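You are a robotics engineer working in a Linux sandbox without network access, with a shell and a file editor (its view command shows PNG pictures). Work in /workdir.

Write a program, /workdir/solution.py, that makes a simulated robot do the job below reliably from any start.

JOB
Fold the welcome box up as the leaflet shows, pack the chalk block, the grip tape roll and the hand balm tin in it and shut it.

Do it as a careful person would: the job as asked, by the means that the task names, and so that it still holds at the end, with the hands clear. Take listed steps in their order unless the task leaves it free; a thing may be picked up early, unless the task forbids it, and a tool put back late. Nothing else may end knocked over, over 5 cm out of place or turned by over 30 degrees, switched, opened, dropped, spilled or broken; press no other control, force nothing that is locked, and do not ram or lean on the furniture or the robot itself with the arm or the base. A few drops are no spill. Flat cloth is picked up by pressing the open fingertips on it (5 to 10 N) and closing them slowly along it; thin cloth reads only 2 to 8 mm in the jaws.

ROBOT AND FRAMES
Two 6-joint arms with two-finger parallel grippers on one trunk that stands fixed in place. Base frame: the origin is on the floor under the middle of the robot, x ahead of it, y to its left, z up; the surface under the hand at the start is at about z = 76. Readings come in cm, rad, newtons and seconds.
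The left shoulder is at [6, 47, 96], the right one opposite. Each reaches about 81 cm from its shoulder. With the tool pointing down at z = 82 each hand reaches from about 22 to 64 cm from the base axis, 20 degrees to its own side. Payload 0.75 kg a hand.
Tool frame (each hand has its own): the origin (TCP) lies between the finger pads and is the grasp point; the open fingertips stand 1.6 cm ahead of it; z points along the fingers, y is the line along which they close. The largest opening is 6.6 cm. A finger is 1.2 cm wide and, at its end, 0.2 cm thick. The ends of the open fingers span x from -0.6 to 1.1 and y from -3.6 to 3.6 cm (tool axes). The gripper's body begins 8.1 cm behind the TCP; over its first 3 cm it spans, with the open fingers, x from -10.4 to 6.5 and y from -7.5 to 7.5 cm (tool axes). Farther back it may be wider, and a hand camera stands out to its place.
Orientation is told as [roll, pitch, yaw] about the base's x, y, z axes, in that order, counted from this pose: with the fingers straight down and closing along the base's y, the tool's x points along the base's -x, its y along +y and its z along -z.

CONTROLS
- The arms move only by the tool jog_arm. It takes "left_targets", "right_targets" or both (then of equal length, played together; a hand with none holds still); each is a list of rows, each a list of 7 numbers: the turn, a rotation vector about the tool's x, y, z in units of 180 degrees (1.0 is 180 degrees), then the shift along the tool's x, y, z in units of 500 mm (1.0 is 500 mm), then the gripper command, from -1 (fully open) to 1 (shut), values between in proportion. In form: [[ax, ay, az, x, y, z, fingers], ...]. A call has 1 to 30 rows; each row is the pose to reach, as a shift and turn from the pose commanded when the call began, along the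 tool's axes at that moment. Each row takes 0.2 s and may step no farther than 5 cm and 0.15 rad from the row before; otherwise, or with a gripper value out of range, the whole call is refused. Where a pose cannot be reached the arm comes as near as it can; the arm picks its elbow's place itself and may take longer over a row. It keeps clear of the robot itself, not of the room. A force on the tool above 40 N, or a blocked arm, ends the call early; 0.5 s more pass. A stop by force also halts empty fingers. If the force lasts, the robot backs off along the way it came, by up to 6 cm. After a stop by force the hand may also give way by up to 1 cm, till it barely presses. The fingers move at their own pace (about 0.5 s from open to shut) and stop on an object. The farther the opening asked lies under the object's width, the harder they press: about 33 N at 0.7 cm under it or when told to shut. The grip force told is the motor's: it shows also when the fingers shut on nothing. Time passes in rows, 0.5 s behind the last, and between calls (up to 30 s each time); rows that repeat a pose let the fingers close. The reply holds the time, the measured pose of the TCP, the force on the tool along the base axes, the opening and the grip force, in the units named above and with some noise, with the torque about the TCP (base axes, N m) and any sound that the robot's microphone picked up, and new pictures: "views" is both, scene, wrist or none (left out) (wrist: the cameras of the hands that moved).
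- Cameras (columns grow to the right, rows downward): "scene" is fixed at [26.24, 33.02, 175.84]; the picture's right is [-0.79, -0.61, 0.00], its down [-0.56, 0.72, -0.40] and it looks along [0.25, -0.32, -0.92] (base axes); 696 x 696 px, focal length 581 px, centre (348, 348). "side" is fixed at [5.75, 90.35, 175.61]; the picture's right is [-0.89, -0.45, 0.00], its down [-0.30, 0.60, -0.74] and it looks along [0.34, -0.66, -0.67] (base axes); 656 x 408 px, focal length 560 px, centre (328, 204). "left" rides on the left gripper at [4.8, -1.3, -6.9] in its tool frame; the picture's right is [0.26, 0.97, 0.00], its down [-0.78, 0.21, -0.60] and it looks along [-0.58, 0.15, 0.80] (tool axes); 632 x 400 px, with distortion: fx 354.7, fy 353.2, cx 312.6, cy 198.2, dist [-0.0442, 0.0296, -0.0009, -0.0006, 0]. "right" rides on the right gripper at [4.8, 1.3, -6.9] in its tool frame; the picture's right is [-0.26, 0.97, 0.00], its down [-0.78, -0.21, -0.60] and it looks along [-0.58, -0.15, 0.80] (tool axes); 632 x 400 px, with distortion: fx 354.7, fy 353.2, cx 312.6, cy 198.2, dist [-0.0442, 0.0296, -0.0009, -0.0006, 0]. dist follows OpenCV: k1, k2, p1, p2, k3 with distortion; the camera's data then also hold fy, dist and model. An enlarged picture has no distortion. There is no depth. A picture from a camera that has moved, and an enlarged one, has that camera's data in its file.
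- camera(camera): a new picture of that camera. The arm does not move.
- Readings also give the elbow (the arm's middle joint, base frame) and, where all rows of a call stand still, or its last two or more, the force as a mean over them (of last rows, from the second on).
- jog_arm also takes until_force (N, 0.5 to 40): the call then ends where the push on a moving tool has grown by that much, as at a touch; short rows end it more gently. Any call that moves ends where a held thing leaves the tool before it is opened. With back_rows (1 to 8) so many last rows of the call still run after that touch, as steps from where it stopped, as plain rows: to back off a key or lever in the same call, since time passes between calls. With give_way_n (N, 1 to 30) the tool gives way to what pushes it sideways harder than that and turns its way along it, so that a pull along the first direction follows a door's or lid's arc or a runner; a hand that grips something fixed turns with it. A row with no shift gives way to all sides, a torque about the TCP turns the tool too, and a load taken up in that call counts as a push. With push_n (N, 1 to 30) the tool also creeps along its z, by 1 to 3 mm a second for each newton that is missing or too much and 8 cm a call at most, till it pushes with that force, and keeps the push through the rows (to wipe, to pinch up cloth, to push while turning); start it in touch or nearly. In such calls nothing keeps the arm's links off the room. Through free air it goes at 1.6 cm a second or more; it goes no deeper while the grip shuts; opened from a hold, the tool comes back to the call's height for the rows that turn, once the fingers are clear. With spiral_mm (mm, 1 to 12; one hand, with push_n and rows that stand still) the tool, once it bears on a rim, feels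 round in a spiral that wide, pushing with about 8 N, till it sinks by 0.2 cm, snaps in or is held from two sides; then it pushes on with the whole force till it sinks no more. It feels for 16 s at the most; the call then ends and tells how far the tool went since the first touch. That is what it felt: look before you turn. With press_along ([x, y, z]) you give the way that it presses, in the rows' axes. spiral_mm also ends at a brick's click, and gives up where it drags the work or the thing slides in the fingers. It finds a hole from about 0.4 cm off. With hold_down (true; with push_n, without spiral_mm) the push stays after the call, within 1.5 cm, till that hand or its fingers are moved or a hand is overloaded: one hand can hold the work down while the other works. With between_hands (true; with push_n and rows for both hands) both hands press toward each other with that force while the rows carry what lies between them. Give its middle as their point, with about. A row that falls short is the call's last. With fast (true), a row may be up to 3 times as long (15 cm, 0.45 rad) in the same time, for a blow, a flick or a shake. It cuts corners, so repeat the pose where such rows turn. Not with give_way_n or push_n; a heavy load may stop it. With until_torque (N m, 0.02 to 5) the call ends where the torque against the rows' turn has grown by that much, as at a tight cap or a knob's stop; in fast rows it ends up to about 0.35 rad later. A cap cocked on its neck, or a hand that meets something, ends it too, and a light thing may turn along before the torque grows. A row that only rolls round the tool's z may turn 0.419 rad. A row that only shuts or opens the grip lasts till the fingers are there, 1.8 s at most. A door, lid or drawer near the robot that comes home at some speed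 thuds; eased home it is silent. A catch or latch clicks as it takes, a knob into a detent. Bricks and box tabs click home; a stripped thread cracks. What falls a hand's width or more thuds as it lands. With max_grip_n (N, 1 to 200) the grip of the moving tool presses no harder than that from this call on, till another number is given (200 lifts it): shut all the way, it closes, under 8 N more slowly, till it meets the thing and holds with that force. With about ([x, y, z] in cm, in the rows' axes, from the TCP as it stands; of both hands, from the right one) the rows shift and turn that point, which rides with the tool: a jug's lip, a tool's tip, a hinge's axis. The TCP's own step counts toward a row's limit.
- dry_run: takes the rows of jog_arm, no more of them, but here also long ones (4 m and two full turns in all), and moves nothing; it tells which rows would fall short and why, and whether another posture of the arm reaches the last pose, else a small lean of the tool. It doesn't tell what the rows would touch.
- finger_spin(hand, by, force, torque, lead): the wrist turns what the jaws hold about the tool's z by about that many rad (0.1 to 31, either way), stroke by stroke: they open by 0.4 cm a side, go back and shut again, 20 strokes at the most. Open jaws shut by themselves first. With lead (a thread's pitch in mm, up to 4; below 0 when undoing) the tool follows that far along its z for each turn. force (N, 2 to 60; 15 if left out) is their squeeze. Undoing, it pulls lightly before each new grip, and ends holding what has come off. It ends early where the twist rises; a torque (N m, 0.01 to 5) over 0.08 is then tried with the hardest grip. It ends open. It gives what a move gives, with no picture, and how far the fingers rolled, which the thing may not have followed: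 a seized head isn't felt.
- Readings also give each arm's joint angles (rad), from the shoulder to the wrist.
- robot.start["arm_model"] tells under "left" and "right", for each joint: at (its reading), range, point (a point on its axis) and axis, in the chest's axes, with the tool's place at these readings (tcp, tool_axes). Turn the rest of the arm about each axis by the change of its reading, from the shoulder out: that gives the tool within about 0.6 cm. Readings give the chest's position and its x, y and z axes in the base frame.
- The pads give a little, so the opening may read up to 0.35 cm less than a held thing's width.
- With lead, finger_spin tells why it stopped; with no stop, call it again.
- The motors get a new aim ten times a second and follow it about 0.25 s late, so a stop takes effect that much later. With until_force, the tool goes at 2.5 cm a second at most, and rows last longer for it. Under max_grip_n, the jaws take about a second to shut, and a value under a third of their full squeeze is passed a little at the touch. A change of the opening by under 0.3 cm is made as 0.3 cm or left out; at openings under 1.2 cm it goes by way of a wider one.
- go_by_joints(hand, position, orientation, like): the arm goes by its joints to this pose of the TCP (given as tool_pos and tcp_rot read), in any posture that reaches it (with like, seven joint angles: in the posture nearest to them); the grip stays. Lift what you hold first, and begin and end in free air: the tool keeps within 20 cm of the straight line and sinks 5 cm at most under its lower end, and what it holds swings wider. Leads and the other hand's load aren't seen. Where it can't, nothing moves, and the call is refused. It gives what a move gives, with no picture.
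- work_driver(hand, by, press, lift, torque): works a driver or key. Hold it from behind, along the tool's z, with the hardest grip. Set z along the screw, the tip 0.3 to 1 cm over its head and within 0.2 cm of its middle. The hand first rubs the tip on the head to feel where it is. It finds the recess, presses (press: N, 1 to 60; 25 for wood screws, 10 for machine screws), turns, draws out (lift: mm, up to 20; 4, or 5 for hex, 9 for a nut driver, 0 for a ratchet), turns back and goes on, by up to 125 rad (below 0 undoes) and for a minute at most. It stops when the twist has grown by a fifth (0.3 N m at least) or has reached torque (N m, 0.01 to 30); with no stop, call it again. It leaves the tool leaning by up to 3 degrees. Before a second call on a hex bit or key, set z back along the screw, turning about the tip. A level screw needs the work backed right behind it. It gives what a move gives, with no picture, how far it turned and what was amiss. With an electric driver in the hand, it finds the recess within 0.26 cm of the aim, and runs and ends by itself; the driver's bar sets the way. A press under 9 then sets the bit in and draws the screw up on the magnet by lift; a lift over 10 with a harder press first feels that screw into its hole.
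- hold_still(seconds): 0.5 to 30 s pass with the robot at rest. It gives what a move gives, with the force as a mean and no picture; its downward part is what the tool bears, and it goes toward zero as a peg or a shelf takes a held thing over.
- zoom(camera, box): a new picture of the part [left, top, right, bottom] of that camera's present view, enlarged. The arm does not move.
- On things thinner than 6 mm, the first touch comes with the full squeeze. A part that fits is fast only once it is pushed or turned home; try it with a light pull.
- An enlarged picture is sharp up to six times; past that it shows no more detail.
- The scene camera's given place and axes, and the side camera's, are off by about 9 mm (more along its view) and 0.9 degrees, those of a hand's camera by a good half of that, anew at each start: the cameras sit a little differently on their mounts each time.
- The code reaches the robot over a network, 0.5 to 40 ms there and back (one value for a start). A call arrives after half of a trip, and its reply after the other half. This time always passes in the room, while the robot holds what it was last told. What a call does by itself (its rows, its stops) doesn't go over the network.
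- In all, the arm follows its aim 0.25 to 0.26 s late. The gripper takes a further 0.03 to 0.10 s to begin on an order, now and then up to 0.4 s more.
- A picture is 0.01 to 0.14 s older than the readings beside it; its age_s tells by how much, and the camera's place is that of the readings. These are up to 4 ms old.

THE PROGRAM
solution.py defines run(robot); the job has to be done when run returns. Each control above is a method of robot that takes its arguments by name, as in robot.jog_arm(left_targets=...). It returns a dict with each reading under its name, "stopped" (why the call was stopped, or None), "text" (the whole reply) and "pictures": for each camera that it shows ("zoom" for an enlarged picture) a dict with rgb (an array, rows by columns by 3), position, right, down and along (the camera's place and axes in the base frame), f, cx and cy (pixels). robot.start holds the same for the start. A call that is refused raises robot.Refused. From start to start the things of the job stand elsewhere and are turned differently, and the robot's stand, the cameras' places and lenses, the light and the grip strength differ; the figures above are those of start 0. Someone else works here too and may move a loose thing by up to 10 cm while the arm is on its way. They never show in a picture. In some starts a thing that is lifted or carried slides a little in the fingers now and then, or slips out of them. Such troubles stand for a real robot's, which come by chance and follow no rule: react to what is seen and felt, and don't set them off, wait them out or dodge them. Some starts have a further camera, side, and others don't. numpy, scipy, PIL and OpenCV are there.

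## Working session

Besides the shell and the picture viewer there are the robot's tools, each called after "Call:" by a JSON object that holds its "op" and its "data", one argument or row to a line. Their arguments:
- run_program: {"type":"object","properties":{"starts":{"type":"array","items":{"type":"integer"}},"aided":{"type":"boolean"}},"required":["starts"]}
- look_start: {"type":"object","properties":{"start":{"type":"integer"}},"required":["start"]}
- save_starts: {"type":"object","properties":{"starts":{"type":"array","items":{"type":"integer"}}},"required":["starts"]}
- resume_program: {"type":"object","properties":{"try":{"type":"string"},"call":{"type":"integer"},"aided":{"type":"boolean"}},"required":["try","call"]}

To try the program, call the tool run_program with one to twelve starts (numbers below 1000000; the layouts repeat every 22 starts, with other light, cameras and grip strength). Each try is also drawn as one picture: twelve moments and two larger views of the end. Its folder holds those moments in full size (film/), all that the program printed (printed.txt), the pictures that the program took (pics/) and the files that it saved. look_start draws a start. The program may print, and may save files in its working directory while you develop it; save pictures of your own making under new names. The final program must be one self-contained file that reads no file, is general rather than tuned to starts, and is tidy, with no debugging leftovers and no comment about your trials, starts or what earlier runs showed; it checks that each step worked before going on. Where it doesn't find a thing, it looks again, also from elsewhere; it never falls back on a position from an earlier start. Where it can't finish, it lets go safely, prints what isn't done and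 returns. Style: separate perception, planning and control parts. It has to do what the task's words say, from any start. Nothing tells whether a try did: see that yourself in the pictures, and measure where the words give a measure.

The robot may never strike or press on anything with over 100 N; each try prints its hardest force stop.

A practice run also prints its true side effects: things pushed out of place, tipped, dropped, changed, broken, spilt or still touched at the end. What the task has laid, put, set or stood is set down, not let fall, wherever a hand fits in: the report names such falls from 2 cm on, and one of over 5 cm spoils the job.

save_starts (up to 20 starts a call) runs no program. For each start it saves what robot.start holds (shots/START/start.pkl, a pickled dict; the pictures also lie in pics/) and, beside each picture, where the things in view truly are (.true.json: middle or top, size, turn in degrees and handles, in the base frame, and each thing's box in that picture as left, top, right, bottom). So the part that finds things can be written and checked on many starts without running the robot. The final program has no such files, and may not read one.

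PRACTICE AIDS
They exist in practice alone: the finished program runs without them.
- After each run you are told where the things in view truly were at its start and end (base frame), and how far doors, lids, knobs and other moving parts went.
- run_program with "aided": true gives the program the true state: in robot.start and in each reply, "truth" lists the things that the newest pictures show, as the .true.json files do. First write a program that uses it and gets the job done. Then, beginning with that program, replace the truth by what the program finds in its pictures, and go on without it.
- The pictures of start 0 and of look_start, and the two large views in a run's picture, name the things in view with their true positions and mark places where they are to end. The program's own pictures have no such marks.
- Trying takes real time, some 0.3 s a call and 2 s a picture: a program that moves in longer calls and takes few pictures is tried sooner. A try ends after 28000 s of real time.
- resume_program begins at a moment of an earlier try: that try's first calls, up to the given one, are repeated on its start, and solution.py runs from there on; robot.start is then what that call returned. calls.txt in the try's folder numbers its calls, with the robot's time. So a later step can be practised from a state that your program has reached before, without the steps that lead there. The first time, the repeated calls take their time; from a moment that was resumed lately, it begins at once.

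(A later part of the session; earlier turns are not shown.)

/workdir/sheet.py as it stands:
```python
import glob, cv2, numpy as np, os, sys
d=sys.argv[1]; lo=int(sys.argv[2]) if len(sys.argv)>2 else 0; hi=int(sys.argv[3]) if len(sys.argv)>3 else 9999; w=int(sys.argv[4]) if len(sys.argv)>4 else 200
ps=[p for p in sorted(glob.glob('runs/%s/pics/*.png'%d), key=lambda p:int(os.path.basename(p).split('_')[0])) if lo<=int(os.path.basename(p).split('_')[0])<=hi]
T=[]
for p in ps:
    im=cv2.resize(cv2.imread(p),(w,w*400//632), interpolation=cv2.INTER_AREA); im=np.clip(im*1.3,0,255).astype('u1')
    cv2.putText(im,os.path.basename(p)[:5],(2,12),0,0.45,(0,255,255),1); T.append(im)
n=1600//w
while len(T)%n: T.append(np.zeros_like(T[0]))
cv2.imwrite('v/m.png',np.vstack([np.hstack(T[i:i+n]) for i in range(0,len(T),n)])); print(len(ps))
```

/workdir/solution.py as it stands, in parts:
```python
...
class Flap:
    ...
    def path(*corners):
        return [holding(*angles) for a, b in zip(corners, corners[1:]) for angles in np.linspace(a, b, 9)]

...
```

Call:
{"op": "run_program", "data": {
  "starts": [110,111,112,113,114,115,116,117,118,119,120,121],
  "aided": false
}}

```text
start 110: the program ran to its end; ended at 1845 s after 707 calls; force stops 1, the hardest at 40 N; side effects: none; picture: runs/100_start110/film.png
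truly, at the start (base frame, cm): welcome box middle [43.4, 12.1, 76.1], turned -54.0 degrees; chalk block middle [54.4, -19.2, 78.3], turned 165.0 degrees; welcome box inside top [43.6, 12.2, 76.3], turned -54.0 degrees; grip tape roll middle [45.9, -16.3, 78.1], turned 161.0 degrees; hand balm tin middle [37.3, -13.4, 78.1], turned 161.0 degrees; table box left latch middle [58.7, -32.7, 87.9], turned to 148.0 degrees (shut 0.0, open 150.0); goods board middle [45.9, -16.3, 76.4], turned 161.0 degrees; welcome box right front ear middle [42.1, -2.3, 76.1], turned to -0.0 degrees (shut 90.0, open 0.0); welcome box left front ear middle [29.4, 15.1, 76.1], turned to -0.0 degrees (shut 90.0, open 0.0); storage box middle [59.0, -50.0, 84.0], turned -89.0 degrees; welcome box inner wall middle [31.9, 3.6, 76.1], turned to 0.0 degrees (shut 90.0, open 0.0); welcome box wall top middle [33.9, 5.1, 76.1], turned to 0.0 degrees (shut 90.0, open 0.0); welcome box front wall middle [35.9, 6.5, 76.1], turned to -0.0 degrees (shut 90.0, open 0.0); welcome box left side middle [37.0, 20.8, 76.1], turned to 0.0 degrees (shut 90.0, open 0.0); welcome box right side middle [49.8, 3.3, 76.1], turned to -0.0 degrees (shut 90.0, open 0.0); welcome box left back ear middle [44.5, 26.2, 76.1], turned to 0.0 degrees (shut 90.0, open 0.0)
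truly, at the end (base frame, cm): welcome box middle [41.2, 20.2, 76.1], turned -9.0 degrees; chalk block middle [41.2, 23.4, 77.7], turned -97.0 degrees; welcome box inside top [41.2, 20.4, 76.3], turned -9.0 degrees; grip tape roll middle [45.4, 18.3, 77.5], turned -155.0 degrees; hand balm tin middle [36.5, 19.8, 77.5], turned -162.0 degrees; teal t-shirt middle [34.8, -63.6, 79.0], its own corners (two of the hem, then the upper outer ends) [[27.1, -61.5, 76.2], [33.7, -66.4, 76.5], [33.6, -72.1, 76.1], [29.3, -54.6, 76.1]], the middle of its top edge [44.7, -66.0, 76.9], 18% lying open; table box right latch middle [59.3, -67.4, 87.9], turned to 148.0 degrees (shut 0.0, open 150.0); kitchen scale tare button middle [49.4, -86.5, 77.9], slid to -0.0 (shut 0.0, open 0.2); kitchen scale middle [58.0, -81.0, 76.9], turned -90.0 degrees
truly, parts that move: table box left latch turns from 0 (shut) to 150 (open) degrees: 148 at the start, 148 to 148 on the way, 148 at the end; welcome box right front ear turns from 90 (shut) to 0 (open) degrees: -0 at the start, -6.2 to 129 on the way, 89.5 at the end; welcome box left front ear turns from 90 (shut) to 0 (open) degrees: -0 at the start, -11.1 to 134.9 on the way, 89.5 at the end; welcome box inner wall turns from 90 (shut) to 0 (open) degrees: 0 at the start, -3.2 to 107.7 on the way, 88.1 at the end; welcome box wall top turns from 90 (shut) to 0 (open) degrees: 0 at the start, 0 to 159.1 on the way, 90.9 at the end; welcome box front wall turns from 90 (shut) to 0 (open) degrees: -0 at the start, -0.3 to 92.1 on the way, 89.3 at the end; welcome box left side turns from 90 (shut) to 0 (open) degrees: 0 at the start, 0 to 139.7 on the way, 89.6 at the end; welcome box right side turns from 90 (shut) to 0 (open) degrees: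 -0 at the start, -0 to 137.3 on the way, 89.6 at the end

start 111: the program ran to its end; ended at 1672 s after 638 calls; force stops 0; side effects: none; picture: runs/100_start111/film.png
truly, at the start (base frame, cm): welcome box middle [50.7, 19.2, 76.1], turned -27.0 degrees; chalk block middle [34.6, -14.1, 78.3], turned -6.0 degrees; welcome box inside top [50.8, 19.3, 76.3], turned -27.0 degrees; grip tape roll middle [43.5, -15.7, 78.1], turned -10.0 degrees; hand balm tin middle [52.3, -17.3, 78.1], turned -10.0 degrees; goods board middle [43.5, -15.7, 76.4], turned -10.0 degrees; table box left latch middle [63.7, -27.7, 87.9], turned to 148.0 degrees (shut 0.0, open 150.0); welcome box left front ear middle [36.7, 15.7, 76.1], turned to -0.0 degrees (shut 90.0, open 0.0); welcome box inner wall middle [44.1, 6.5, 76.1], turned to 0.0 degrees (shut 90.0, open 0.0); welcome box wall top middle [45.2, 8.7, 76.1], turned to 0.0 degrees (shut 90.0, open 0.0); welcome box front wall middle [46.4, 10.9, 76.1], turned to -0.0 degrees (shut 90.0, open 0.0); welcome box left side middle [41.1, 24.1, 76.1], turned to 0.0 degrees (shut 90.0, open 0.0); storage box middle [64.0, -45.0, 84.0], turned -89.0 degrees; welcome box right front ear middle [55.9, 5.7, 76.1], turned to -0.0 degrees (shut 90.0, open 0.0); welcome box left back ear middle [45.3, 32.4, 76.1], turned to 0.0 degrees (shut 90.0, open 0.0)
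truly, at the end (base frame, cm): welcome box middle [41.4, 20.1, 76.1], turned -11.0 degrees; chalk block middle [41.8, 23.1, 77.7], turned 80.0 degrees; welcome box inside top [41.4, 20.2, 76.3], turned -11.0 degrees; grip tape roll middle [45.4, 18.1, 77.5], turned 29.0 degrees; hand balm tin middle [36.2, 19.8, 77.5], turned 37.0 degrees; teal t-shirt middle [39.8, -58.6, 79.0], its own corners (two of the hem, then the upper outer ends) [[32.1, -56.5, 76.2], [38.7, -61.4, 76.5], [38.6, -67.1, 76.1], [34.3, -49.6, 76.1]], the middle of its top edge [49.7, -61.0, 76.9], 18% lying open; kitchen scale tare button middle [54.4, -81.5, 77.9], slid to -0.0 (shut 0.0, open 0.2); table box right latch middle [64.3, -62.4, 87.9], turned to 148.0 degrees (shut 0.0, open 150.0)
truly, parts that move: table box left latch turns from 0 (shut) to 150 (open) degrees: 148 at the start, 148 to 148 on the way, 148 at the end; welcome box left front ear turns from 90 (shut) to 0 (open) degrees: -0 at the start, -8.2 to 137.1 on the way, 89.5 at the end; welcome box inner wall turns from 90 (shut) to 0 (open) degrees: 0 at the start, -1 to 108.3 on the way, 87.3 at the end; welcome box wall top turns from 90 (shut) to 0 (open) degrees: 0 at the start, 0 to 159.4 on the way, 92 at the end; welcome box front wall turns from 90 (shut) to 0 (open) degrees: -0 at the start, -0.3 to 89.9 on the way, 89.3 at the end; welcome box left side turns from 90 (shut) to 0 (open) degrees: 0 at the start, 0 to 137.4 on the way, 89.6 at the end; welcome box right front ear turns from 90 (shut) to 0 (open) degrees: -0 at the start, -7.7 to 127.6 on the way, 89.5 at the end; welcome box left back ear turns from 90 (shut) to 0 (open) degrees: 0 at the start, -8.2 to 143.6 on the way, 89.4 at the end

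start 112: the program ran to its end; ended at 1417 s after 547 calls; force stops 1, the hardest at 40 N; side effects: none; picture: runs/100_start112/film.png
truly, at the start (base frame, cm): welcome box middle [50.2, 23.1, 76.1], turned 0.0 degrees; chalk block middle [35.0, -9.4, 78.3], turned 15.0 degrees; welcome box inside top [50.2, 23.3, 76.3], turned 0.0 degrees; grip tape roll middle [43.8, -7.6, 78.1], turned 11.0 degrees; hand balm tin middle [52.6, -5.8, 78.1], turned 11.0 degrees; welcome box left back ear middle [39.3, 32.3, 76.1], turned to 0.0 degrees (shut 90.0, open 0.0); welcome box left side middle [39.3, 23.0, 76.1], turned to 0.0 degrees (shut 90.0, open 0.0); welcome box back wall middle [50.1, 32.4, 76.1], turned to -0.0 degrees (shut 90.0, open 0.0); welcome box left lid wing middle [40.2, 41.4, 76.1], turned to 0.0 degrees (shut 90.0, open 0.0); welcome box left front ear middle [39.4, 13.5, 76.1], turned to -0.0 degrees (shut 90.0, open 0.0); welcome box lid middle [50.0, 41.2, 76.1], turned to -0.0 degrees (shut 90.0, open 0.0); welcome box front wall middle [50.2, 13.8, 76.1], turned to -0.0 degrees (shut 90.0, open 0.0); welcome box wall top middle [50.2, 11.3, 76.1], turned to 0.0 degrees (shut 90.0, open 0.0); welcome box right back ear middle [60.9, 32.5, 76.1], turned to 0.0 degrees (shut 90.0, open 0.0); welcome box right side middle [61.0, 23.2, 76.1], turned to 0.0 degrees (shut 90.0, open 0.0); goods board middle [43.8, -7.6, 76.4], turned 11.0 degrees
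truly, at the end (base frame, cm): welcome box middle [40.3, 19.8, 76.2], turned -13.0 degrees; chalk block middle [40.9, 22.8, 77.7], turned 79.0 degrees; welcome box inside top [40.3, 20.0, 76.3], turned -13.0 degrees; grip tape roll middle [44.4, 17.8, 77.6], turned 53.0 degrees; hand balm tin middle [35.3, 19.8, 77.5], turned 49.0 degrees; teal t-shirt middle [34.8, -53.6, 79.0], its own corners (two of the hem, then the upper outer ends) [[27.1, -51.5, 76.2], [33.7, -56.4, 76.5], [33.6, -62.1, 76.1], [29.3, -44.6, 76.1]], the middle of its top edge [44.7, -56.0, 76.9], 18% lying open; kitchen scale middle [58.0, -71.0, 76.9], turned -90.0 degrees
truly, parts that move: welcome box left back ear turns from 90 (shut) to 0 (open) degrees: 0 at the start, -13.2 to 139.2 on the way, 89.3 at the end; welcome box left side turns from 90 (shut) to 0 (open) degrees: 0 at the start, 0 to 140.7 on the way, 89.8 at the end; welcome box back wall turns from 90 (shut) to 0 (open) degrees: -0 at the start, -1.5 to 90.6 on the way, 87.2 at the end; welcome box left lid wing turns from 90 (shut) to 0 (open) degrees: 0 at the start, 0 to 152.2 on the way, 89.1 at the end; welcome box left front ear turns from 90 (shut) to 0 (open) degrees: -0 at the start, -13.2 to 136.7 on the way, 89.5 at the end; welcome box lid turns from 90 (shut) to 0 (open) degrees: -0 at the start, -0.7 to 95.6 on the way, 95.6 at the end; welcome box front wall turns from 90 (shut) to 0 (open) degrees: -0 at the start, -0.3 to 91.1 on the way, 89.3 at the end; welcome box wall top turns from 90 (shut) to 0 (open) degrees: 0 at the start, 0 to 159.5 on the way, 95.1 at the end

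start 113: the program ran to its end; ended at 1594 s after 605 calls; force stops 2, the hardest at 47 N; side effects: none; picture: runs/100_start113/film.png
truly, at the start (base frame, cm): welcome box middle [44.9, 35.8, 76.1], turned -129.0 degrees; chalk block middle [36.8, -4.3, 78.3], turned 25.0 degrees; welcome box inside top [45.0, 35.7, 76.3], turned -129.0 degrees; grip tape roll middle [45.2, -1.0, 78.1], turned 21.0 degrees; hand balm tin middle [53.6, 2.2, 78.1], turned 21.0 degrees; welcome box front wall middle [37.7, 41.7, 76.1], turned to -0.0 degrees (shut 90.0, open 0.0); welcome box wall top middle [35.7, 43.3, 76.1], turned to -0.0 degrees (shut 90.0, open 0.0); welcome box inner wall middle [33.8, 44.8, 76.1], turned to -0.0 degrees (shut 90.0, open 0.0); welcome box left side middle [51.7, 44.2, 76.1], turned to 0.0 degrees (shut 90.0, open 0.0); welcome box left front ear middle [44.4, 50.2, 76.1], turned to -0.0 degrees (shut 90.0, open 0.0); welcome box right side middle [38.0, 27.4, 76.1], turned to 0.0 degrees (shut 90.0, open 0.0); welcome box right front ear middle [30.7, 33.5, 76.1], turned to -0.0 degrees (shut 90.0, open 0.0); welcome box back wall middle [52.1, 29.9, 76.1], turned to -0.0 degrees (shut 90.0, open 0.0); goods board middle [45.2, -1.0, 76.4], turned 21.0 degrees; welcome box left back ear middle [58.9, 38.3, 76.1], turned to 0.0 degrees (shut 90.0, open 0.0); welcome box right back ear middle [45.2, 21.6, 76.1], turned to 0.0 degrees (shut 90.0, open 0.0)
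truly, at the end (base frame, cm): welcome box middle [41.6, 19.2, 76.1], turned -12.0 degrees; chalk block middle [41.9, 22.3, 77.7], turned 78.0 degrees; welcome box inside top [41.6, 19.4, 76.3], turned -12.0 degrees; grip tape roll middle [45.4, 17.1, 77.5], turned 58.0 degrees; hand balm tin middle [36.5, 18.9, 77.5], turned 52.0 degrees; kitchen scale tare button middle [49.4, -66.5, 77.9], slid to -0.0 (shut 0.0, open 0.2); teal t-shirt middle [34.8, -43.6, 79.0], its own corners (two of the hem, then the upper outer ends) [[27.1, -41.5, 76.2], [33.7, -46.4, 76.5], [33.6, -52.1, 76.1], [29.3, -34.6, 76.1]], the middle of its top edge [44.7, -46.0, 76.9], 18% lying open; kitchen scale middle [58.0, -61.0, 76.9], turned -90.0 degrees
truly, parts that move: welcome box front wall turns from 90 (shut) to 0 (open) degrees: -0 at the start, -0.2 to 91 on the way, 89.3 at the end; welcome box wall top turns from 90 (shut) to 0 (open) degrees: -0 at the start, -0 to 158.5 on the way, 92.1 at the end; welcome box inner wall turns from 90 (shut) to 0 (open) degrees: -0 at the start, -1.1 to 106.7 on the way, 86.9 at the end; welcome box left side turns from 90 (shut) to 0 (open) degrees: 0 at the start, 0 to 140.6 on the way, 89.6 at the end; welcome box left front ear turns from 90 (shut) to 0 (open) degrees: -0 at the start, -13.1 to 134.6 on the way, 89.5 at the end; welcome box right side turns from 90 (shut) to 0 (open) degrees: 0 at the start, 0 to 136.5 on the way, 89.6 at the end; welcome box right front ear turns from 90 (shut) to 0 (open) degrees: -0 at the start, -4.4 to 136.9 on the way, 89.5 at the end; welcome box back wall turns from 90 (shut) to 0 (open) degrees: -0 at the start, -0.6 to 90.6 on the way, 87.2 at the end

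start 114: the program ran to its end; ended at 1694 s after 646 calls; force stops 4, the hardest at 40 N; side effects: none; picture: runs/100_start114/film.png
truly, at the start (base frame, cm): welcome box middle [50.2, 19.1, 76.1], turned -17.0 degrees; chalk block middle [57.5, -17.7, 78.3], turned 159.0 degrees; welcome box inside top [50.2, 19.3, 76.3], turned -17.0 degrees; grip tape roll middle [49.4, -13.8, 78.1], turned 155.0 degrees; hand balm tin middle [41.3, -10.0, 78.1], turned 155.0 degrees; goods board middle [49.4, -13.8, 76.4], turned 155.0 degrees; welcome box left side middle [39.8, 22.3, 76.1], turned to 0.0 degrees (shut 90.0, open 0.0); welcome box left front ear middle [37.1, 13.1, 76.1], turned to -0.0 degrees (shut 90.0, open 0.0); welcome box left back ear middle [42.5, 31.1, 76.1], turned to 0.0 degrees (shut 90.0, open 0.0); welcome box front wall middle [47.5, 10.2, 76.1], turned to -0.0 degrees (shut 90.0, open 0.0); welcome box inner wall middle [46.1, 5.5, 76.1], turned to 0.0 degrees (shut 90.0, open 0.0); welcome box wall top middle [46.8, 7.8, 76.1], turned to 0.0 degrees (shut 90.0, open 0.0); welcome box back wall middle [52.9, 28.1, 76.1], turned to -0.0 degrees (shut 90.0, open 0.0); table box left latch middle [63.7, -27.7, 87.9], turned to 148.0 degrees (shut 0.0, open 150.0); welcome box left lid wing middle [46.1, 39.6, 76.1], turned to 0.0 degrees (shut 90.0, open 0.0); welcome box right side middle [60.5, 16.0, 76.1], turned to 0.0 degrees (shut 90.0, open 0.0)
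truly, at the end (base frame, cm): welcome box middle [41.1, 20.2, 76.1], turned -9.0 degrees; chalk block middle [41.2, 23.3, 77.7], turned -98.0 degrees; welcome box inside top [41.1, 20.4, 76.3], turned -9.0 degrees; grip tape roll middle [45.1, 18.4, 77.5], turned -163.0 degrees; hand balm tin middle [36.2, 19.9, 77.5], turned -156.0 degrees; teal t-shirt middle [39.8, -58.6, 79.0], its own corners (two of the hem, then the upper outer ends) [[32.1, -56.5, 76.2], [38.7, -61.4, 76.5], [38.6, -67.1, 76.1], [34.3, -49.6, 76.1]], the middle of its top edge [49.7, -61.0, 76.9], 18% lying open; table box right latch middle [64.3, -62.4, 87.9], turned to 148.0 degrees (shut 0.0, open 150.0)
truly, parts that move: welcome box left side turns from 90 (shut) to 0 (open) degrees: 0 at the start, 0 to 137.7 on the way, 89.5 at the end; welcome box left front ear turns from 90 (shut) to 0 (open) degrees: -0 at the start, -7 to 134.4 on the way, 89.5 at the end; welcome box left back ear turns from 90 (shut) to 0 (open) degrees: 0 at the start, -6.9 to 142.4 on the way, 89.3 at the end; welcome box front wall turns from 90 (shut) to 0 (open) degrees: -0 at the start, -0.2 to 89.9 on the way, 89.3 at the end; welcome box inner wall turns from 90 (shut) to 0 (open) degrees: 0 at the start, -1.1 to 109 on the way, 92.3 at the end; welcome box wall top turns from 90 (shut) to 0 (open) degrees: 0 at the start, 0 to 98.5 on the way, 86.7 at the end; welcome box back wall turns from 90 (shut) to 0 (open) degrees: -0 at the start, -0.7 to 90.6 on the way, 87.2 at the end; table box left latch turns from 0 (shut) to 150 (open) degrees: 148 at the start, 148 to 148 on the way, 148 at the end

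start 115: the program ran to its end; ended at 1912 s after 721 calls; force stops 1, the hardest at 40 N; side effects: none; picture: runs/100_start115/film.png
truly, at the start (base frame, cm): welcome box middle [41.8, 18.2, 76.1], turned -91.0 degrees; chalk block middle [47.4, -8.4, 78.3], turned -174.0 degrees; welcome box inside top [41.9, 18.2, 76.3], turned -91.0 degrees; grip tape roll middle [38.5, -8.7, 78.1], turned -178.0 degrees; hand balm tin middle [29.5, -9.0, 78.1], turned -178.0 degrees; goods board middle [38.5, -8.7, 76.4], turned -178.0 degrees; table box left latch middle [58.7, -22.7, 87.9], turned to 148.0 degrees (shut 0.0, open 150.0); welcome box right side middle [41.6, 7.4, 76.1], turned to 0.0 degrees (shut 90.0, open 0.0); welcome box right front ear middle [32.0, 7.6, 76.1], turned to -0.0 degrees (shut 90.0, open 0.0); welcome box right back ear middle [50.8, 7.2, 76.1], turned to 0.0 degrees (shut 90.0, open 0.0); welcome box inner wall middle [27.5, 18.5, 76.1], turned to 0.0 degrees (shut 90.0, open 0.0); welcome box wall top middle [30.0, 18.4, 76.1], turned to -0.0 degrees (shut 90.0, open 0.0); welcome box front wall middle [32.5, 18.4, 76.1], turned to -0.0 degrees (shut 90.0, open 0.0); storage box middle [59.0, -40.0, 84.0], turned -89.0 degrees; welcome box left front ear middle [32.5, 29.2, 76.1], turned to -0.0 degrees (shut 90.0, open 0.0); welcome box right lid wing middle [60.0, 8.0, 76.1], turned to 0.0 degrees (shut 90.0, open 0.0)
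truly, at the end (base frame, cm): welcome box middle [41.5, 19.6, 76.2], turned -11.0 degrees; chalk block middle [41.7, 22.6, 77.7], turned -102.0 degrees; welcome box inside top [41.6, 19.7, 76.3], turned -11.0 degrees; grip tape roll middle [45.5, 17.3, 77.6], turned -129.0 degrees; hand balm tin middle [36.5, 19.2, 77.5], turned -122.0 degrees; teal t-shirt middle [34.8, -53.6, 79.0], its own corners (two of the hem, then the upper outer ends) [[27.1, -51.5, 76.2], [33.7, -56.4, 76.5], [33.6, -62.1, 76.1], [29.3, -44.6, 76.1]], the middle of its top edge [44.7, -56.0, 76.9], 18% lying open; kitchen scale tare button middle [49.4, -76.5, 77.9], slid to -0.0 (shut 0.0, open 0.2); table box right latch middle [59.3, -57.4, 87.9], turned to 148.0 degrees (shut 0.0, open 150.0); kitchen scale middle [58.0, -71.0, 76.9], turned -90.0 degrees
truly, parts that move: table box left latch turns from 0 (shut) to 150 (open) degrees: 148 at the start, 148 to 148 on the way, 148 at the end; welcome box right side turns from 90 (shut) to 0 (open) degrees: 0 at the start, 0 to 137.5 on the way, 89.8 at the end; welcome box right front ear turns from 90 (shut) to 0 (open) degrees: -0 at the start, -7.2 to 129.8 on the way, 89.5 at the end; welcome box right back ear turns from 90 (shut) to 0 (open) degrees: 0 at the start, -7.4 to 146.3 on the way, 89.3 at the end; welcome box inner wall turns from 90 (shut) to 0 (open) degrees: 0 at the start, -1 to 108.6 on the way, 83.9 at the end; welcome box wall top turns from 90 (shut) to 0 (open) degrees: -0 at the start, -0.2 to 158.4 on the way, 95.1 at the end; welcome box front wall turns from 90 (shut) to 0 (open) degrees: -0 at the start, -0.2 to 89.9 on the way, 89.3 at the end; welcome box left front ear turns from 90 (shut) to 0 (open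) degrees: -0 at the start, -12.9 to 137.8 on the way, 89.5 at the end

start 116: the program ran to its end; ended at 1569 s after 597 calls; force stops 0; side effects: none; picture: runs/100_start116/film.png
truly, at the start (base frame, cm): welcome box middle [41.5, 14.4, 76.1], turned -57.0 degrees; chalk block middle [28.1, -11.1, 78.3], turned -10.0 degrees; welcome box inside top [41.6, 14.5, 76.3], turned -57.0 degrees; grip tape roll middle [36.8, -13.3, 78.1], turned -14.0 degrees; hand balm tin middle [45.5, -15.5, 78.1], turned -14.0 degrees; goods board middle [36.8, -13.3, 76.4], turned -14.0 degrees; welcome box front wall middle [33.6, 9.3, 76.1], turned to -0.0 degrees (shut 90.0, open 0.0); welcome box left front ear middle [27.6, 18.3, 76.1], turned to -0.0 degrees (shut 90.0, open 0.0); welcome box wall top middle [31.5, 8.0, 76.1], turned to 0.0 degrees (shut 90.0, open 0.0); welcome box inner wall middle [29.5, 6.6, 76.1], turned to 0.0 degrees (shut 90.0, open 0.0); welcome box left side middle [35.6, 23.5, 76.1], turned to -0.0 degrees (shut 90.0, open 0.0); welcome box right front ear middle [39.3, 0.1, 76.1], turned to 0.0 degrees (shut 90.0, open 0.0); welcome box back wall middle [49.3, 19.4, 76.1], turned to -0.0 degrees (shut 90.0, open 0.0); welcome box right side middle [47.3, 5.3, 76.1], turned to 0.0 degrees (shut 90.0, open 0.0); welcome box left back ear middle [43.4, 28.4, 76.1], turned to 0.0 degrees (shut 90.0, open 0.0); table box left latch middle [58.7, -27.7, 87.9], turned to 148.0 degrees (shut 0.0, open 150.0)
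truly, at the end (base frame, cm): welcome box middle [40.9, 19.2, 76.1], turned -12.0 degrees; chalk block middle [41.5, 22.1, 77.7], turned -12.0 degrees; welcome box inside top [40.9, 19.4, 76.3], turned -12.0 degrees; grip tape roll middle [44.8, 17.1, 77.5], turned 15.0 degrees; hand balm tin middle [35.9, 19.0, 77.5], turned 26.0 degrees; teal t-shirt middle [34.8, -58.6, 79.0], its own corners (two of the hem, then the upper outer ends) [[27.1, -56.5, 76.2], [33.7, -61.4, 76.5], [33.6, -67.1, 76.1], [29.3, -49.6, 76.1]], the middle of its top edge [44.7, -61.0, 76.9], 18% lying open; kitchen scale tare button middle [49.4, -81.5, 77.9], slid to -0.0 (shut 0.0, open 0.2); table box right latch middle [59.3, -62.4, 87.9], turned to 148.0 degrees (shut 0.0, open 150.0); kitchen scale middle [58.0, -76.0, 76.9], turned -90.0 degrees
truly, parts that move: welcome box front wall turns from 90 (shut) to 0 (open) degrees: -0 at the start, -0.5 to 89.8 on the way, 89.3 at the end; welcome box left front ear turns from 90 (shut) to 0 (open) degrees: -0 at the start, -2.9 to 139.5 on the way, 89.5 at the end; welcome box wall top turns from 90 (shut) to 0 (open) degrees: 0 at the start, 0 to 158.1 on the way, 91.6 at the end; welcome box inner wall turns from 90 (shut) to 0 (open) degrees: 0 at the start, -1.1 to 107.4 on the way, 87.5 at the end; welcome box left side turns from 90 (shut) to 0 (open) degrees: -0 at the start, -0 to 135.8 on the way, 89.5 at the end; welcome box right front ear turns from 90 (shut) to 0 (open) degrees: 0 at the start, -17.1 to 126.6 on the way, 89.5 at the end; welcome box back wall turns from 90 (shut) to 0 (open) degrees: -0 at the start, -1.2 to 90.6 on the way, 87.2 at the end; welcome box right side turns from 90 (shut) to 0 (open) degrees: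 0 at the start, 0 to 142.1 on the way, 89.5 at the end

start 117: the program ran to its end; ended at 1425 s after 548 calls; force stops 0; side effects: none; picture: runs/100_start117/film.png
truly, at the start (base frame, cm): welcome box middle [42.4, 16.7, 76.1], turned -89.0 degrees; chalk block middle [36.8, -1.7, 78.3], turned -92.0 degrees; welcome box inside top [42.5, 16.7, 76.3], turned -89.0 degrees; grip tape roll middle [35.8, -10.6, 78.1], turned -96.0 degrees; hand balm tin middle [34.8, -19.6, 78.1], turned -96.0 degrees; goods board middle [35.8, -10.6, 76.4], turned -96.0 degrees; table box left latch middle [58.7, -22.7, 87.9], turned to 148.0 degrees (shut 0.0, open 150.0); welcome box right front ear middle [33.1, 5.7, 76.1], turned to -0.0 degrees (shut 90.0, open 0.0); welcome box wall top middle [30.5, 16.4, 76.1], turned to -0.0 degrees (shut 90.0, open 0.0); welcome box front wall middle [33.0, 16.5, 76.1], turned to -0.0 degrees (shut 90.0, open 0.0); welcome box inner wall middle [28.1, 16.4, 76.1], turned to 0.0 degrees (shut 90.0, open 0.0); welcome box right side middle [42.6, 5.9, 76.1], turned to 0.0 degrees (shut 90.0, open 0.0); welcome box left front ear middle [32.6, 27.3, 76.1], turned to -0.0 degrees (shut 90.0, open 0.0); welcome box left side middle [42.1, 27.5, 76.1], turned to 0.0 degrees (shut 90.0, open 0.0); welcome box right back ear middle [51.8, 6.1, 76.1], turned to 0.0 degrees (shut 90.0, open 0.0); welcome box back wall middle [51.7, 16.9, 76.1], turned to -0.0 degrees (shut 90.0, open 0.0)
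truly, at the end (base frame, cm): welcome box middle [40.9, 19.9, 76.1], turned -11.0 degrees; chalk block middle [41.1, 22.9, 77.7], turned -12.0 degrees; welcome box inside top [40.9, 20.0, 76.3], turned -11.0 degrees; grip tape roll middle [45.2, 17.9, 77.5], turned -43.0 degrees; hand balm tin middle [35.7, 19.4, 77.5], turned -58.0 degrees; teal t-shirt middle [34.8, -53.6, 79.0], its own corners (two of the hem, then the upper outer ends) [[27.1, -51.5, 76.2], [33.7, -56.4, 76.5], [33.6, -62.1, 76.1], [29.3, -44.6, 76.1]], the middle of its top edge [44.7, -56.0, 76.9], 18% lying open; kitchen scale middle [58.0, -71.0, 76.9], turned -90.0 degrees
truly, parts that move: table box left latch turns from 0 (shut) to 150 (open) degrees: 148 at the start, 148 to 148 on the way, 148 at the end; welcome box right front ear turns from 90 (shut) to 0 (open) degrees: -0 at the start, -16.5 to 132.2 on the way, 89.5 at the end; welcome box wall top turns from 90 (shut) to 0 (open) degrees: -0 at the start, -0 to 159 on the way, 93.3 at the end; welcome box front wall turns from 90 (shut) to 0 (open) degrees: -0 at the start, -0.2 to 91.7 on the way, 89.4 at the end; welcome box inner wall turns from 90 (shut) to 0 (open) degrees: 0 at the start, -1.2 to 107.7 on the way, 86.9 at the end; welcome box right side turns from 90 (shut) to 0 (open) degrees: 0 at the start, 0 to 141.9 on the way, 89.7 at the end; welcome box left front ear turns from 90 (shut) to 0 (open) degrees: -0 at the start, -8.5 to 141.3 on the way, 89.5 at the end; welcome box left side turns from 90 (shut) to 0 (open) degrees: 0 at the start, 0 to 138.5 on the way, 89.7 at the end

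start 118: the program ran to its end; ended at 1598 s after 597 calls; force stops 1, the hardest at 40 N; side effects: none; picture: runs/100_start118/film.png
truly, at the start (base frame, cm): welcome box middle [44.1, 22.1, 76.1], turned -78.0 degrees; chalk block middle [32.1, -4.7, 78.3], turned -5.0 degrees; welcome box inside top [44.2, 22.2, 76.3], turned -78.0 degrees; grip tape roll middle [41.0, -6.1, 78.1], turned -9.0 degrees; hand balm tin middle [49.9, -7.4, 78.1], turned -9.0 degrees; table box left latch middle [58.7, -17.7, 87.9], turned to 148.0 degrees (shut 0.0, open 150.0); goods board middle [41.0, -6.1, 76.4], turned -9.0 degrees; welcome box front wall middle [34.9, 20.3, 76.1], turned to -0.0 degrees (shut 90.0, open 0.0); welcome box wall top middle [32.5, 19.8, 76.1], turned to 0.0 degrees (shut 90.0, open 0.0); welcome box inner wall middle [30.1, 19.3, 76.1], turned to 0.0 degrees (shut 90.0, open 0.0); welcome box right front ear middle [36.9, 9.6, 76.1], turned to 0.0 degrees (shut 90.0, open 0.0); welcome box right side middle [46.2, 11.5, 76.1], turned to 0.0 degrees (shut 90.0, open 0.0); welcome box left front ear middle [32.6, 30.8, 76.1], turned to -0.0 degrees (shut 90.0, open 0.0); welcome box left side middle [41.9, 32.7, 76.1], turned to 0.0 degrees (shut 90.0, open 0.0); welcome box back wall middle [53.2, 24.0, 76.1], turned to 0.0 degrees (shut 90.0, open 0.0); storage box middle [59.0, -35.0, 84.0], turned -89.0 degrees
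truly, at the end (base frame, cm): welcome box middle [41.4, 19.5, 76.1], turned -11.0 degrees; chalk block middle [41.2, 22.5, 77.7], turned -11.0 degrees; welcome box inside top [41.4, 19.7, 76.3], turned -11.0 degrees; grip tape roll middle [45.1, 17.2, 77.5], turned 37.0 degrees; kitchen scale middle [58.0, -66.0, 76.9], turned -90.0 degrees
truly, parts that move: table box left latch turns from 0 (shut) to 150 (open) degrees: 148 at the start, 148 to 148 on the way, 148 at the end; welcome box front wall turns from 90 (shut) to 0 (open) degrees: -0 at the start, -0.2 to 89.9 on the way, 89.3 at the end; welcome box wall top turns from 90 (shut) to 0 (open) degrees: 0 at the start, 0 to 158 on the way, 90.6 at the end; welcome box inner wall turns from 90 (shut) to 0 (open) degrees: 0 at the start, -1.2 to 108.4 on the way, 88.4 at the end; welcome box right front ear turns from 90 (shut) to 0 (open) degrees: 0 at the start, -9.3 to 129.4 on the way, 89.5 at the end; welcome box right side turns from 90 (shut) to 0 (open) degrees: 0 at the start, 0 to 138.8 on the way, 89.5 at the end; welcome box left front ear turns from 90 (shut) to 0 (open) degrees: -0 at the start, -5.8 to 143.4 on the way, 89.5 at the end; welcome box left side turns from 90 (shut) to 0 (open) degrees: 0 at the start, 0 to 138 on the way, 89.5 at the end

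start 119: the program ran to its end; ended at 432 s after 171 calls; force stops 0; side effects: welcome on the floor; picture: runs/100_start119/film.png
truly, at the start (base frame, cm): welcome box middle [56.7, 30.2, 76.1], turned -22.0 degrees; chalk block middle [40.5, 9.0, 78.3], turned -87.0 degrees; welcome box inside top [56.7, 30.4, 76.3], turned -22.0 degrees; grip tape roll middle [40.4, 0.0, 78.1], turned -91.0 degrees; hand balm tin middle [40.3, -9.0, 78.1], turned -91.0 degrees; goods board middle [40.4, 0.0, 76.4], turned -91.0 degrees; welcome box left side middle [46.6, 34.3, 76.1], turned to 0.0 degrees (shut 90.0, open 0.0); welcome box left back ear middle [50.1, 42.8, 76.1], turned to 0.0 degrees (shut 90.0, open 0.0); welcome box left front ear middle [43.1, 25.4, 76.1], turned to -0.0 degrees (shut 90.0, open 0.0); welcome box left lid wing middle [54.5, 51.0, 76.1], turned to 0.0 degrees (shut 90.0, open 0.0); welcome box back wall middle [60.2, 38.9, 76.1], turned to -0.0 degrees (shut 90.0, open 0.0); welcome box inner wall middle [51.3, 17.0, 76.1], turned to 0.0 degrees (shut 90.0, open 0.0); welcome box front wall middle [53.2, 21.6, 76.1], turned to -0.0 degrees (shut 90.0, open 0.0); welcome box wall top middle [52.3, 19.3, 76.1], turned to 0.0 degrees (shut 90.0, open 0.0); welcome box lid middle [63.5, 47.0, 76.1], turned to -0.0 degrees (shut 90.0, open 0.0); table box left latch middle [68.7, -12.7, 87.9], turned to 148.0 degrees (shut 0.0, open 150.0)
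truly, at the end (base frame, cm): welcome box middle [17.9, 41.4, 0.2], turned -139.0 degrees; chalk block middle [40.4, 8.8, 78.3], turned -86.0 degrees; welcome box inside top [18.0, 41.2, 0.3], turned -139.0 degrees; grip tape roll middle [40.3, -0.2, 78.1], turned -90.0 degrees; hand balm tin middle [40.3, -9.2, 78.1], turned -90.0 degrees; teal t-shirt middle [44.8, -43.5, 79.0], its own corners (two of the hem, then the upper outer ends) [[37.1, -41.5, 76.2], [43.7, -46.4, 76.5], [43.6, -52.1, 76.1], [39.3, -34.6, 76.1]], the middle of its top edge [54.7, -46.0, 76.9], 18% lying open
truly, parts that move: welcome box left side turns from 90 (shut) to 0 (open) degrees: 0 at the start, 0 to 141.9 on the way, 84 at the end; welcome box left back ear turns from 90 (shut) to 0 (open) degrees: 0 at the start, -16.5 to 0.2 on the way, -4.5 at the end; welcome box left front ear turns from 90 (shut) to 0 (open) degrees: -0 at the start, -16.5 to 41.1 on the way, 19 at the end; welcome box left lid wing turns from 90 (shut) to 0 (open) degrees: 0 at the start, 0 to 0 on the way, 0 at the end; welcome box back wall turns from 90 (shut) to 0 (open) degrees: -0 at the start, -0.9 to 0.5 on the way, -0.9 at the end; welcome box inner wall turns from 90 (shut) to 0 (open) degrees: 0 at the start, -2.8 to 0.9 on the way, -2.8 at the end; welcome box front wall turns from 90 (shut) to 0 (open) degrees: -0 at the start, -7.8 to 0.4 on the way, -2.4 at the end; welcome box wall top turns from 90 (shut) to 0 (open) degrees: 0 at the start, -3 to 0 on the way, -3 at the end
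Stopped, as the box is not made out. Not done: folding in the ears; folding up the front wall; rolling the inner wall over; creasing the lid's wings and flap; folding up the back wall; packing the goods; shutting the box.

start 120: the program ran to its end; ended at 1521 s after 589 calls; force stops 1, the hardest at 40 N; side effects: none; picture: runs/100_start120/film.png
truly, at the start (base frame, cm): welcome box middle [47.2, 18.2, 76.1], turned -27.0 degrees; chalk block middle [31.2, -4.1, 78.3], turned -66.0 degrees; welcome box inside top [47.3, 18.4, 76.3], turned -27.0 degrees; grip tape roll middle [34.3, -12.5, 78.1], turned -70.0 degrees; hand balm tin middle [37.5, -20.9, 78.1], turned -70.0 degrees; goods board middle [34.3, -12.5, 76.4], turned -70.0 degrees; welcome box left side middle [37.6, 23.2, 76.1], turned to 0.0 degrees (shut 90.0, open 0.0); welcome box left front ear middle [33.2, 14.7, 76.1], turned to -0.0 degrees (shut 90.0, open 0.0); welcome box left back ear middle [41.9, 31.4, 76.1], turned to 0.0 degrees (shut 90.0, open 0.0); welcome box front wall middle [42.9, 10.0, 76.1], turned to -0.0 degrees (shut 90.0, open 0.0); welcome box inner wall middle [40.6, 5.6, 76.1], turned to 0.0 degrees (shut 90.0, open 0.0); welcome box wall top middle [41.8, 7.7, 76.1], turned to 0.0 degrees (shut 90.0, open 0.0); welcome box back wall middle [51.5, 26.5, 76.1], turned to -0.0 degrees (shut 90.0, open 0.0); welcome box left lid wing middle [46.9, 39.1, 76.1], turned to 0.0 degrees (shut 90.0, open 0.0); welcome box right side middle [56.8, 13.3, 76.1], turned to -0.0 degrees (shut 90.0, open 0.0); welcome box right front ear middle [52.4, 4.8, 76.1], turned to -0.0 degrees (shut 90.0, open 0.0)
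truly, at the end (base frame, cm): welcome box middle [41.6, 19.9, 76.1], turned -11.0 degrees; chalk block middle [41.7, 23.1, 77.7], turned -11.0 degrees; welcome box inside top [41.7, 20.1, 76.3], turned -11.0 degrees; grip tape roll middle [45.5, 17.8, 77.5], turned -16.0 degrees; hand balm tin middle [36.4, 19.5, 77.5], turned -30.0 degrees; teal t-shirt middle [34.8, -53.6, 79.0], its own corners (two of the hem, then the upper outer ends) [[27.1, -51.5, 76.2], [33.7, -56.4, 76.5], [33.6, -62.1, 76.1], [29.3, -44.6, 76.1]], the middle of its top edge [44.7, -56.0, 76.9], 18% lying open; kitchen scale tare button middle [49.4, -76.5, 77.9], slid to -0.0 (shut 0.0, open 0.2); table box right latch middle [59.3, -57.4, 87.9], turned to 148.0 degrees (shut 0.0, open 150.0); kitchen scale middle [58.0, -71.0, 76.9], turned -90.0 degrees
truly, parts that move: welcome box left side turns from 90 (shut) to 0 (open) degrees: 0 at the start, 0 to 141.9 on the way, 89.6 at the end; welcome box left front ear turns from 90 (shut) to 0 (open) degrees: -0 at the start, -16.7 to 133.6 on the way, 89.5 at the end; welcome box left back ear turns from 90 (shut) to 0 (open) degrees: 0 at the start, -16.7 to 139.8 on the way, 89.4 at the end; welcome box front wall turns from 90 (shut) to 0 (open) degrees: -0 at the start, -0.2 to 89.8 on the way, 89.3 at the end; welcome box inner wall turns from 90 (shut) to 0 (open) degrees: 0 at the start, -1.2 to 107.3 on the way, 88 at the end; welcome box wall top turns from 90 (shut) to 0 (open) degrees: 0 at the start, 0 to 158 on the way, 91.3 at the end; welcome box back wall turns from 90 (shut) to 0 (open) degrees: -0 at the start, -0.7 to 90.6 on the way, 87.3 at the end; welcome box left lid wing turns from 90 (shut) to 0 (open) degrees: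 0 at the start, 0 to 153.9 on the way, 89 at the end

start 121: the program ran to its end; ended at 1496 s after 582 calls; force stops 2, the hardest at 40 N; side effects: none; picture: runs/100_start121/film.png
truly, at the start (base frame, cm): welcome box middle [44.6, 14.9, 76.1], turned 33.0 degrees; chalk block middle [34.0, -15.2, 78.3], turned -2.0 degrees; welcome box inside top [44.5, 15.0, 76.3], turned 33.0 degrees; grip tape roll middle [42.9, -16.1, 78.1], turned -6.0 degrees; hand balm tin middle [51.9, -17.1, 78.1], turned -6.0 degrees; goods board middle [42.9, -16.1, 76.4], turned -6.0 degrees; table box left latch middle [58.7, -32.7, 87.9], turned to 148.0 degrees (shut 0.0, open 150.0); welcome box left side middle [35.5, 8.9, 76.1], turned to -0.0 degrees (shut 90.0, open 0.0); welcome box left back ear middle [30.5, 16.7, 76.1], turned to 0.0 degrees (shut 90.0, open 0.0); welcome box left front ear middle [40.8, 1.0, 76.1], turned to -0.0 degrees (shut 90.0, open 0.0); welcome box left lid wing middle [26.3, 24.9, 76.1], turned to 0.0 degrees (shut 90.0, open 0.0); welcome box back wall middle [39.5, 22.7, 76.1], turned to -0.0 degrees (shut 90.0, open 0.0); welcome box front wall middle [49.7, 7.1, 76.1], turned to -0.0 degrees (shut 90.0, open 0.0); welcome box lid middle [34.7, 30.0, 76.1], turned to -0.0 degrees (shut 90.0, open 0.0); welcome box wall top middle [51.1, 5.0, 76.1], turned to 0.0 degrees (shut 90.0, open 0.0); welcome box inner wall middle [52.4, 2.9, 76.1], turned to 0.0 degrees (shut 90.0, open 0.0)
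truly, at the end (base frame, cm): welcome box middle [41.7, 19.7, 76.2], turned -11.0 degrees; chalk block middle [42.1, 22.8, 77.7], turned 79.0 degrees; welcome box inside top [41.7, 19.8, 76.3], turned -11.0 degrees; grip tape roll middle [45.8, 17.7, 77.6], turned 24.0 degrees; hand balm tin middle [36.5, 19.4, 77.5], turned 39.0 degrees; teal t-shirt middle [34.8, -63.6, 79.0], its own corners (two of the hem, then the upper outer ends) [[27.1, -61.5, 76.2], [33.7, -66.4, 76.5], [33.6, -72.1, 76.1], [29.3, -54.6, 76.1]], the middle of its top edge [44.7, -66.0, 76.9], 18% lying open; table box right latch middle [59.3, -67.4, 87.9], turned to 148.0 degrees (shut 0.0, open 150.0); kitchen scale tare button middle [49.4, -86.5, 77.9], slid to -0.0 (shut 0.0, open 0.2); kitchen scale middle [58.0, -81.0, 76.9], turned -90.0 degrees
truly, parts that move: table box left latch turns from 0 (shut) to 150 (open) degrees: 148 at the start, 148 to 148 on the way, 148 at the end; welcome box left side turns from 90 (shut) to 0 (open) degrees: -0 at the start, -0 to 139.3 on the way, 89.8 at the end; welcome box left back ear turns from 90 (shut) to 0 (open) degrees: 0 at the start, -10.4 to 141.6 on the way, 89.3 at the end; welcome box left front ear turns from 90 (shut) to 0 (open) degrees: -0 at the start, -10.4 to 137.9 on the way, 89.5 at the end; welcome box left lid wing turns from 90 (shut) to 0 (open) degrees: 0 at the start, 0 to 148.8 on the way, 87.7 at the end; welcome box back wall turns from 90 (shut) to 0 (open) degrees: -0 at the start, -1 to 90.6 on the way, 87.2 at the end; welcome box front wall turns from 90 (shut) to 0 (open) degrees: -0 at the start, -0.3 to 89.8 on the way, 89.3 at the end; welcome box lid turns from 90 (shut) to 0 (open) degrees: -0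 at the start, -0.3 to 95.6 on the way, 95.6 at the end
```

```bash
cd /workdir; cmp solution.py old/v100/solution.py && echo same; python3 - <<'E'
import glob,cv2,numpy as np,os
T=[]
for s in range(110,122):
    d='/workdir/runs/100_start%d'%s
    p=sorted(glob.glob(d+'/pics/*_left.png'),key=lambda p:int(os.path.basename(p).split('_')[0]))[-1]
    im=np.clip(cv2.resize(cv2.imread(p),(380,240),interpolation=cv2.INTER_AREA)*1.3,0,255).astype('u1')
    cv2.putText(im,str(s),(4,20),0,0.7,(0,255,255),2); T.append(im)
cv2.imwrite('/workdir/v/end.png',np.vstack([np.hstack(T[i:i+4]) for i in (0,4,8)]))
E
python3 sheet.py 100_start119 0 400 200
```

```text
same
41
```

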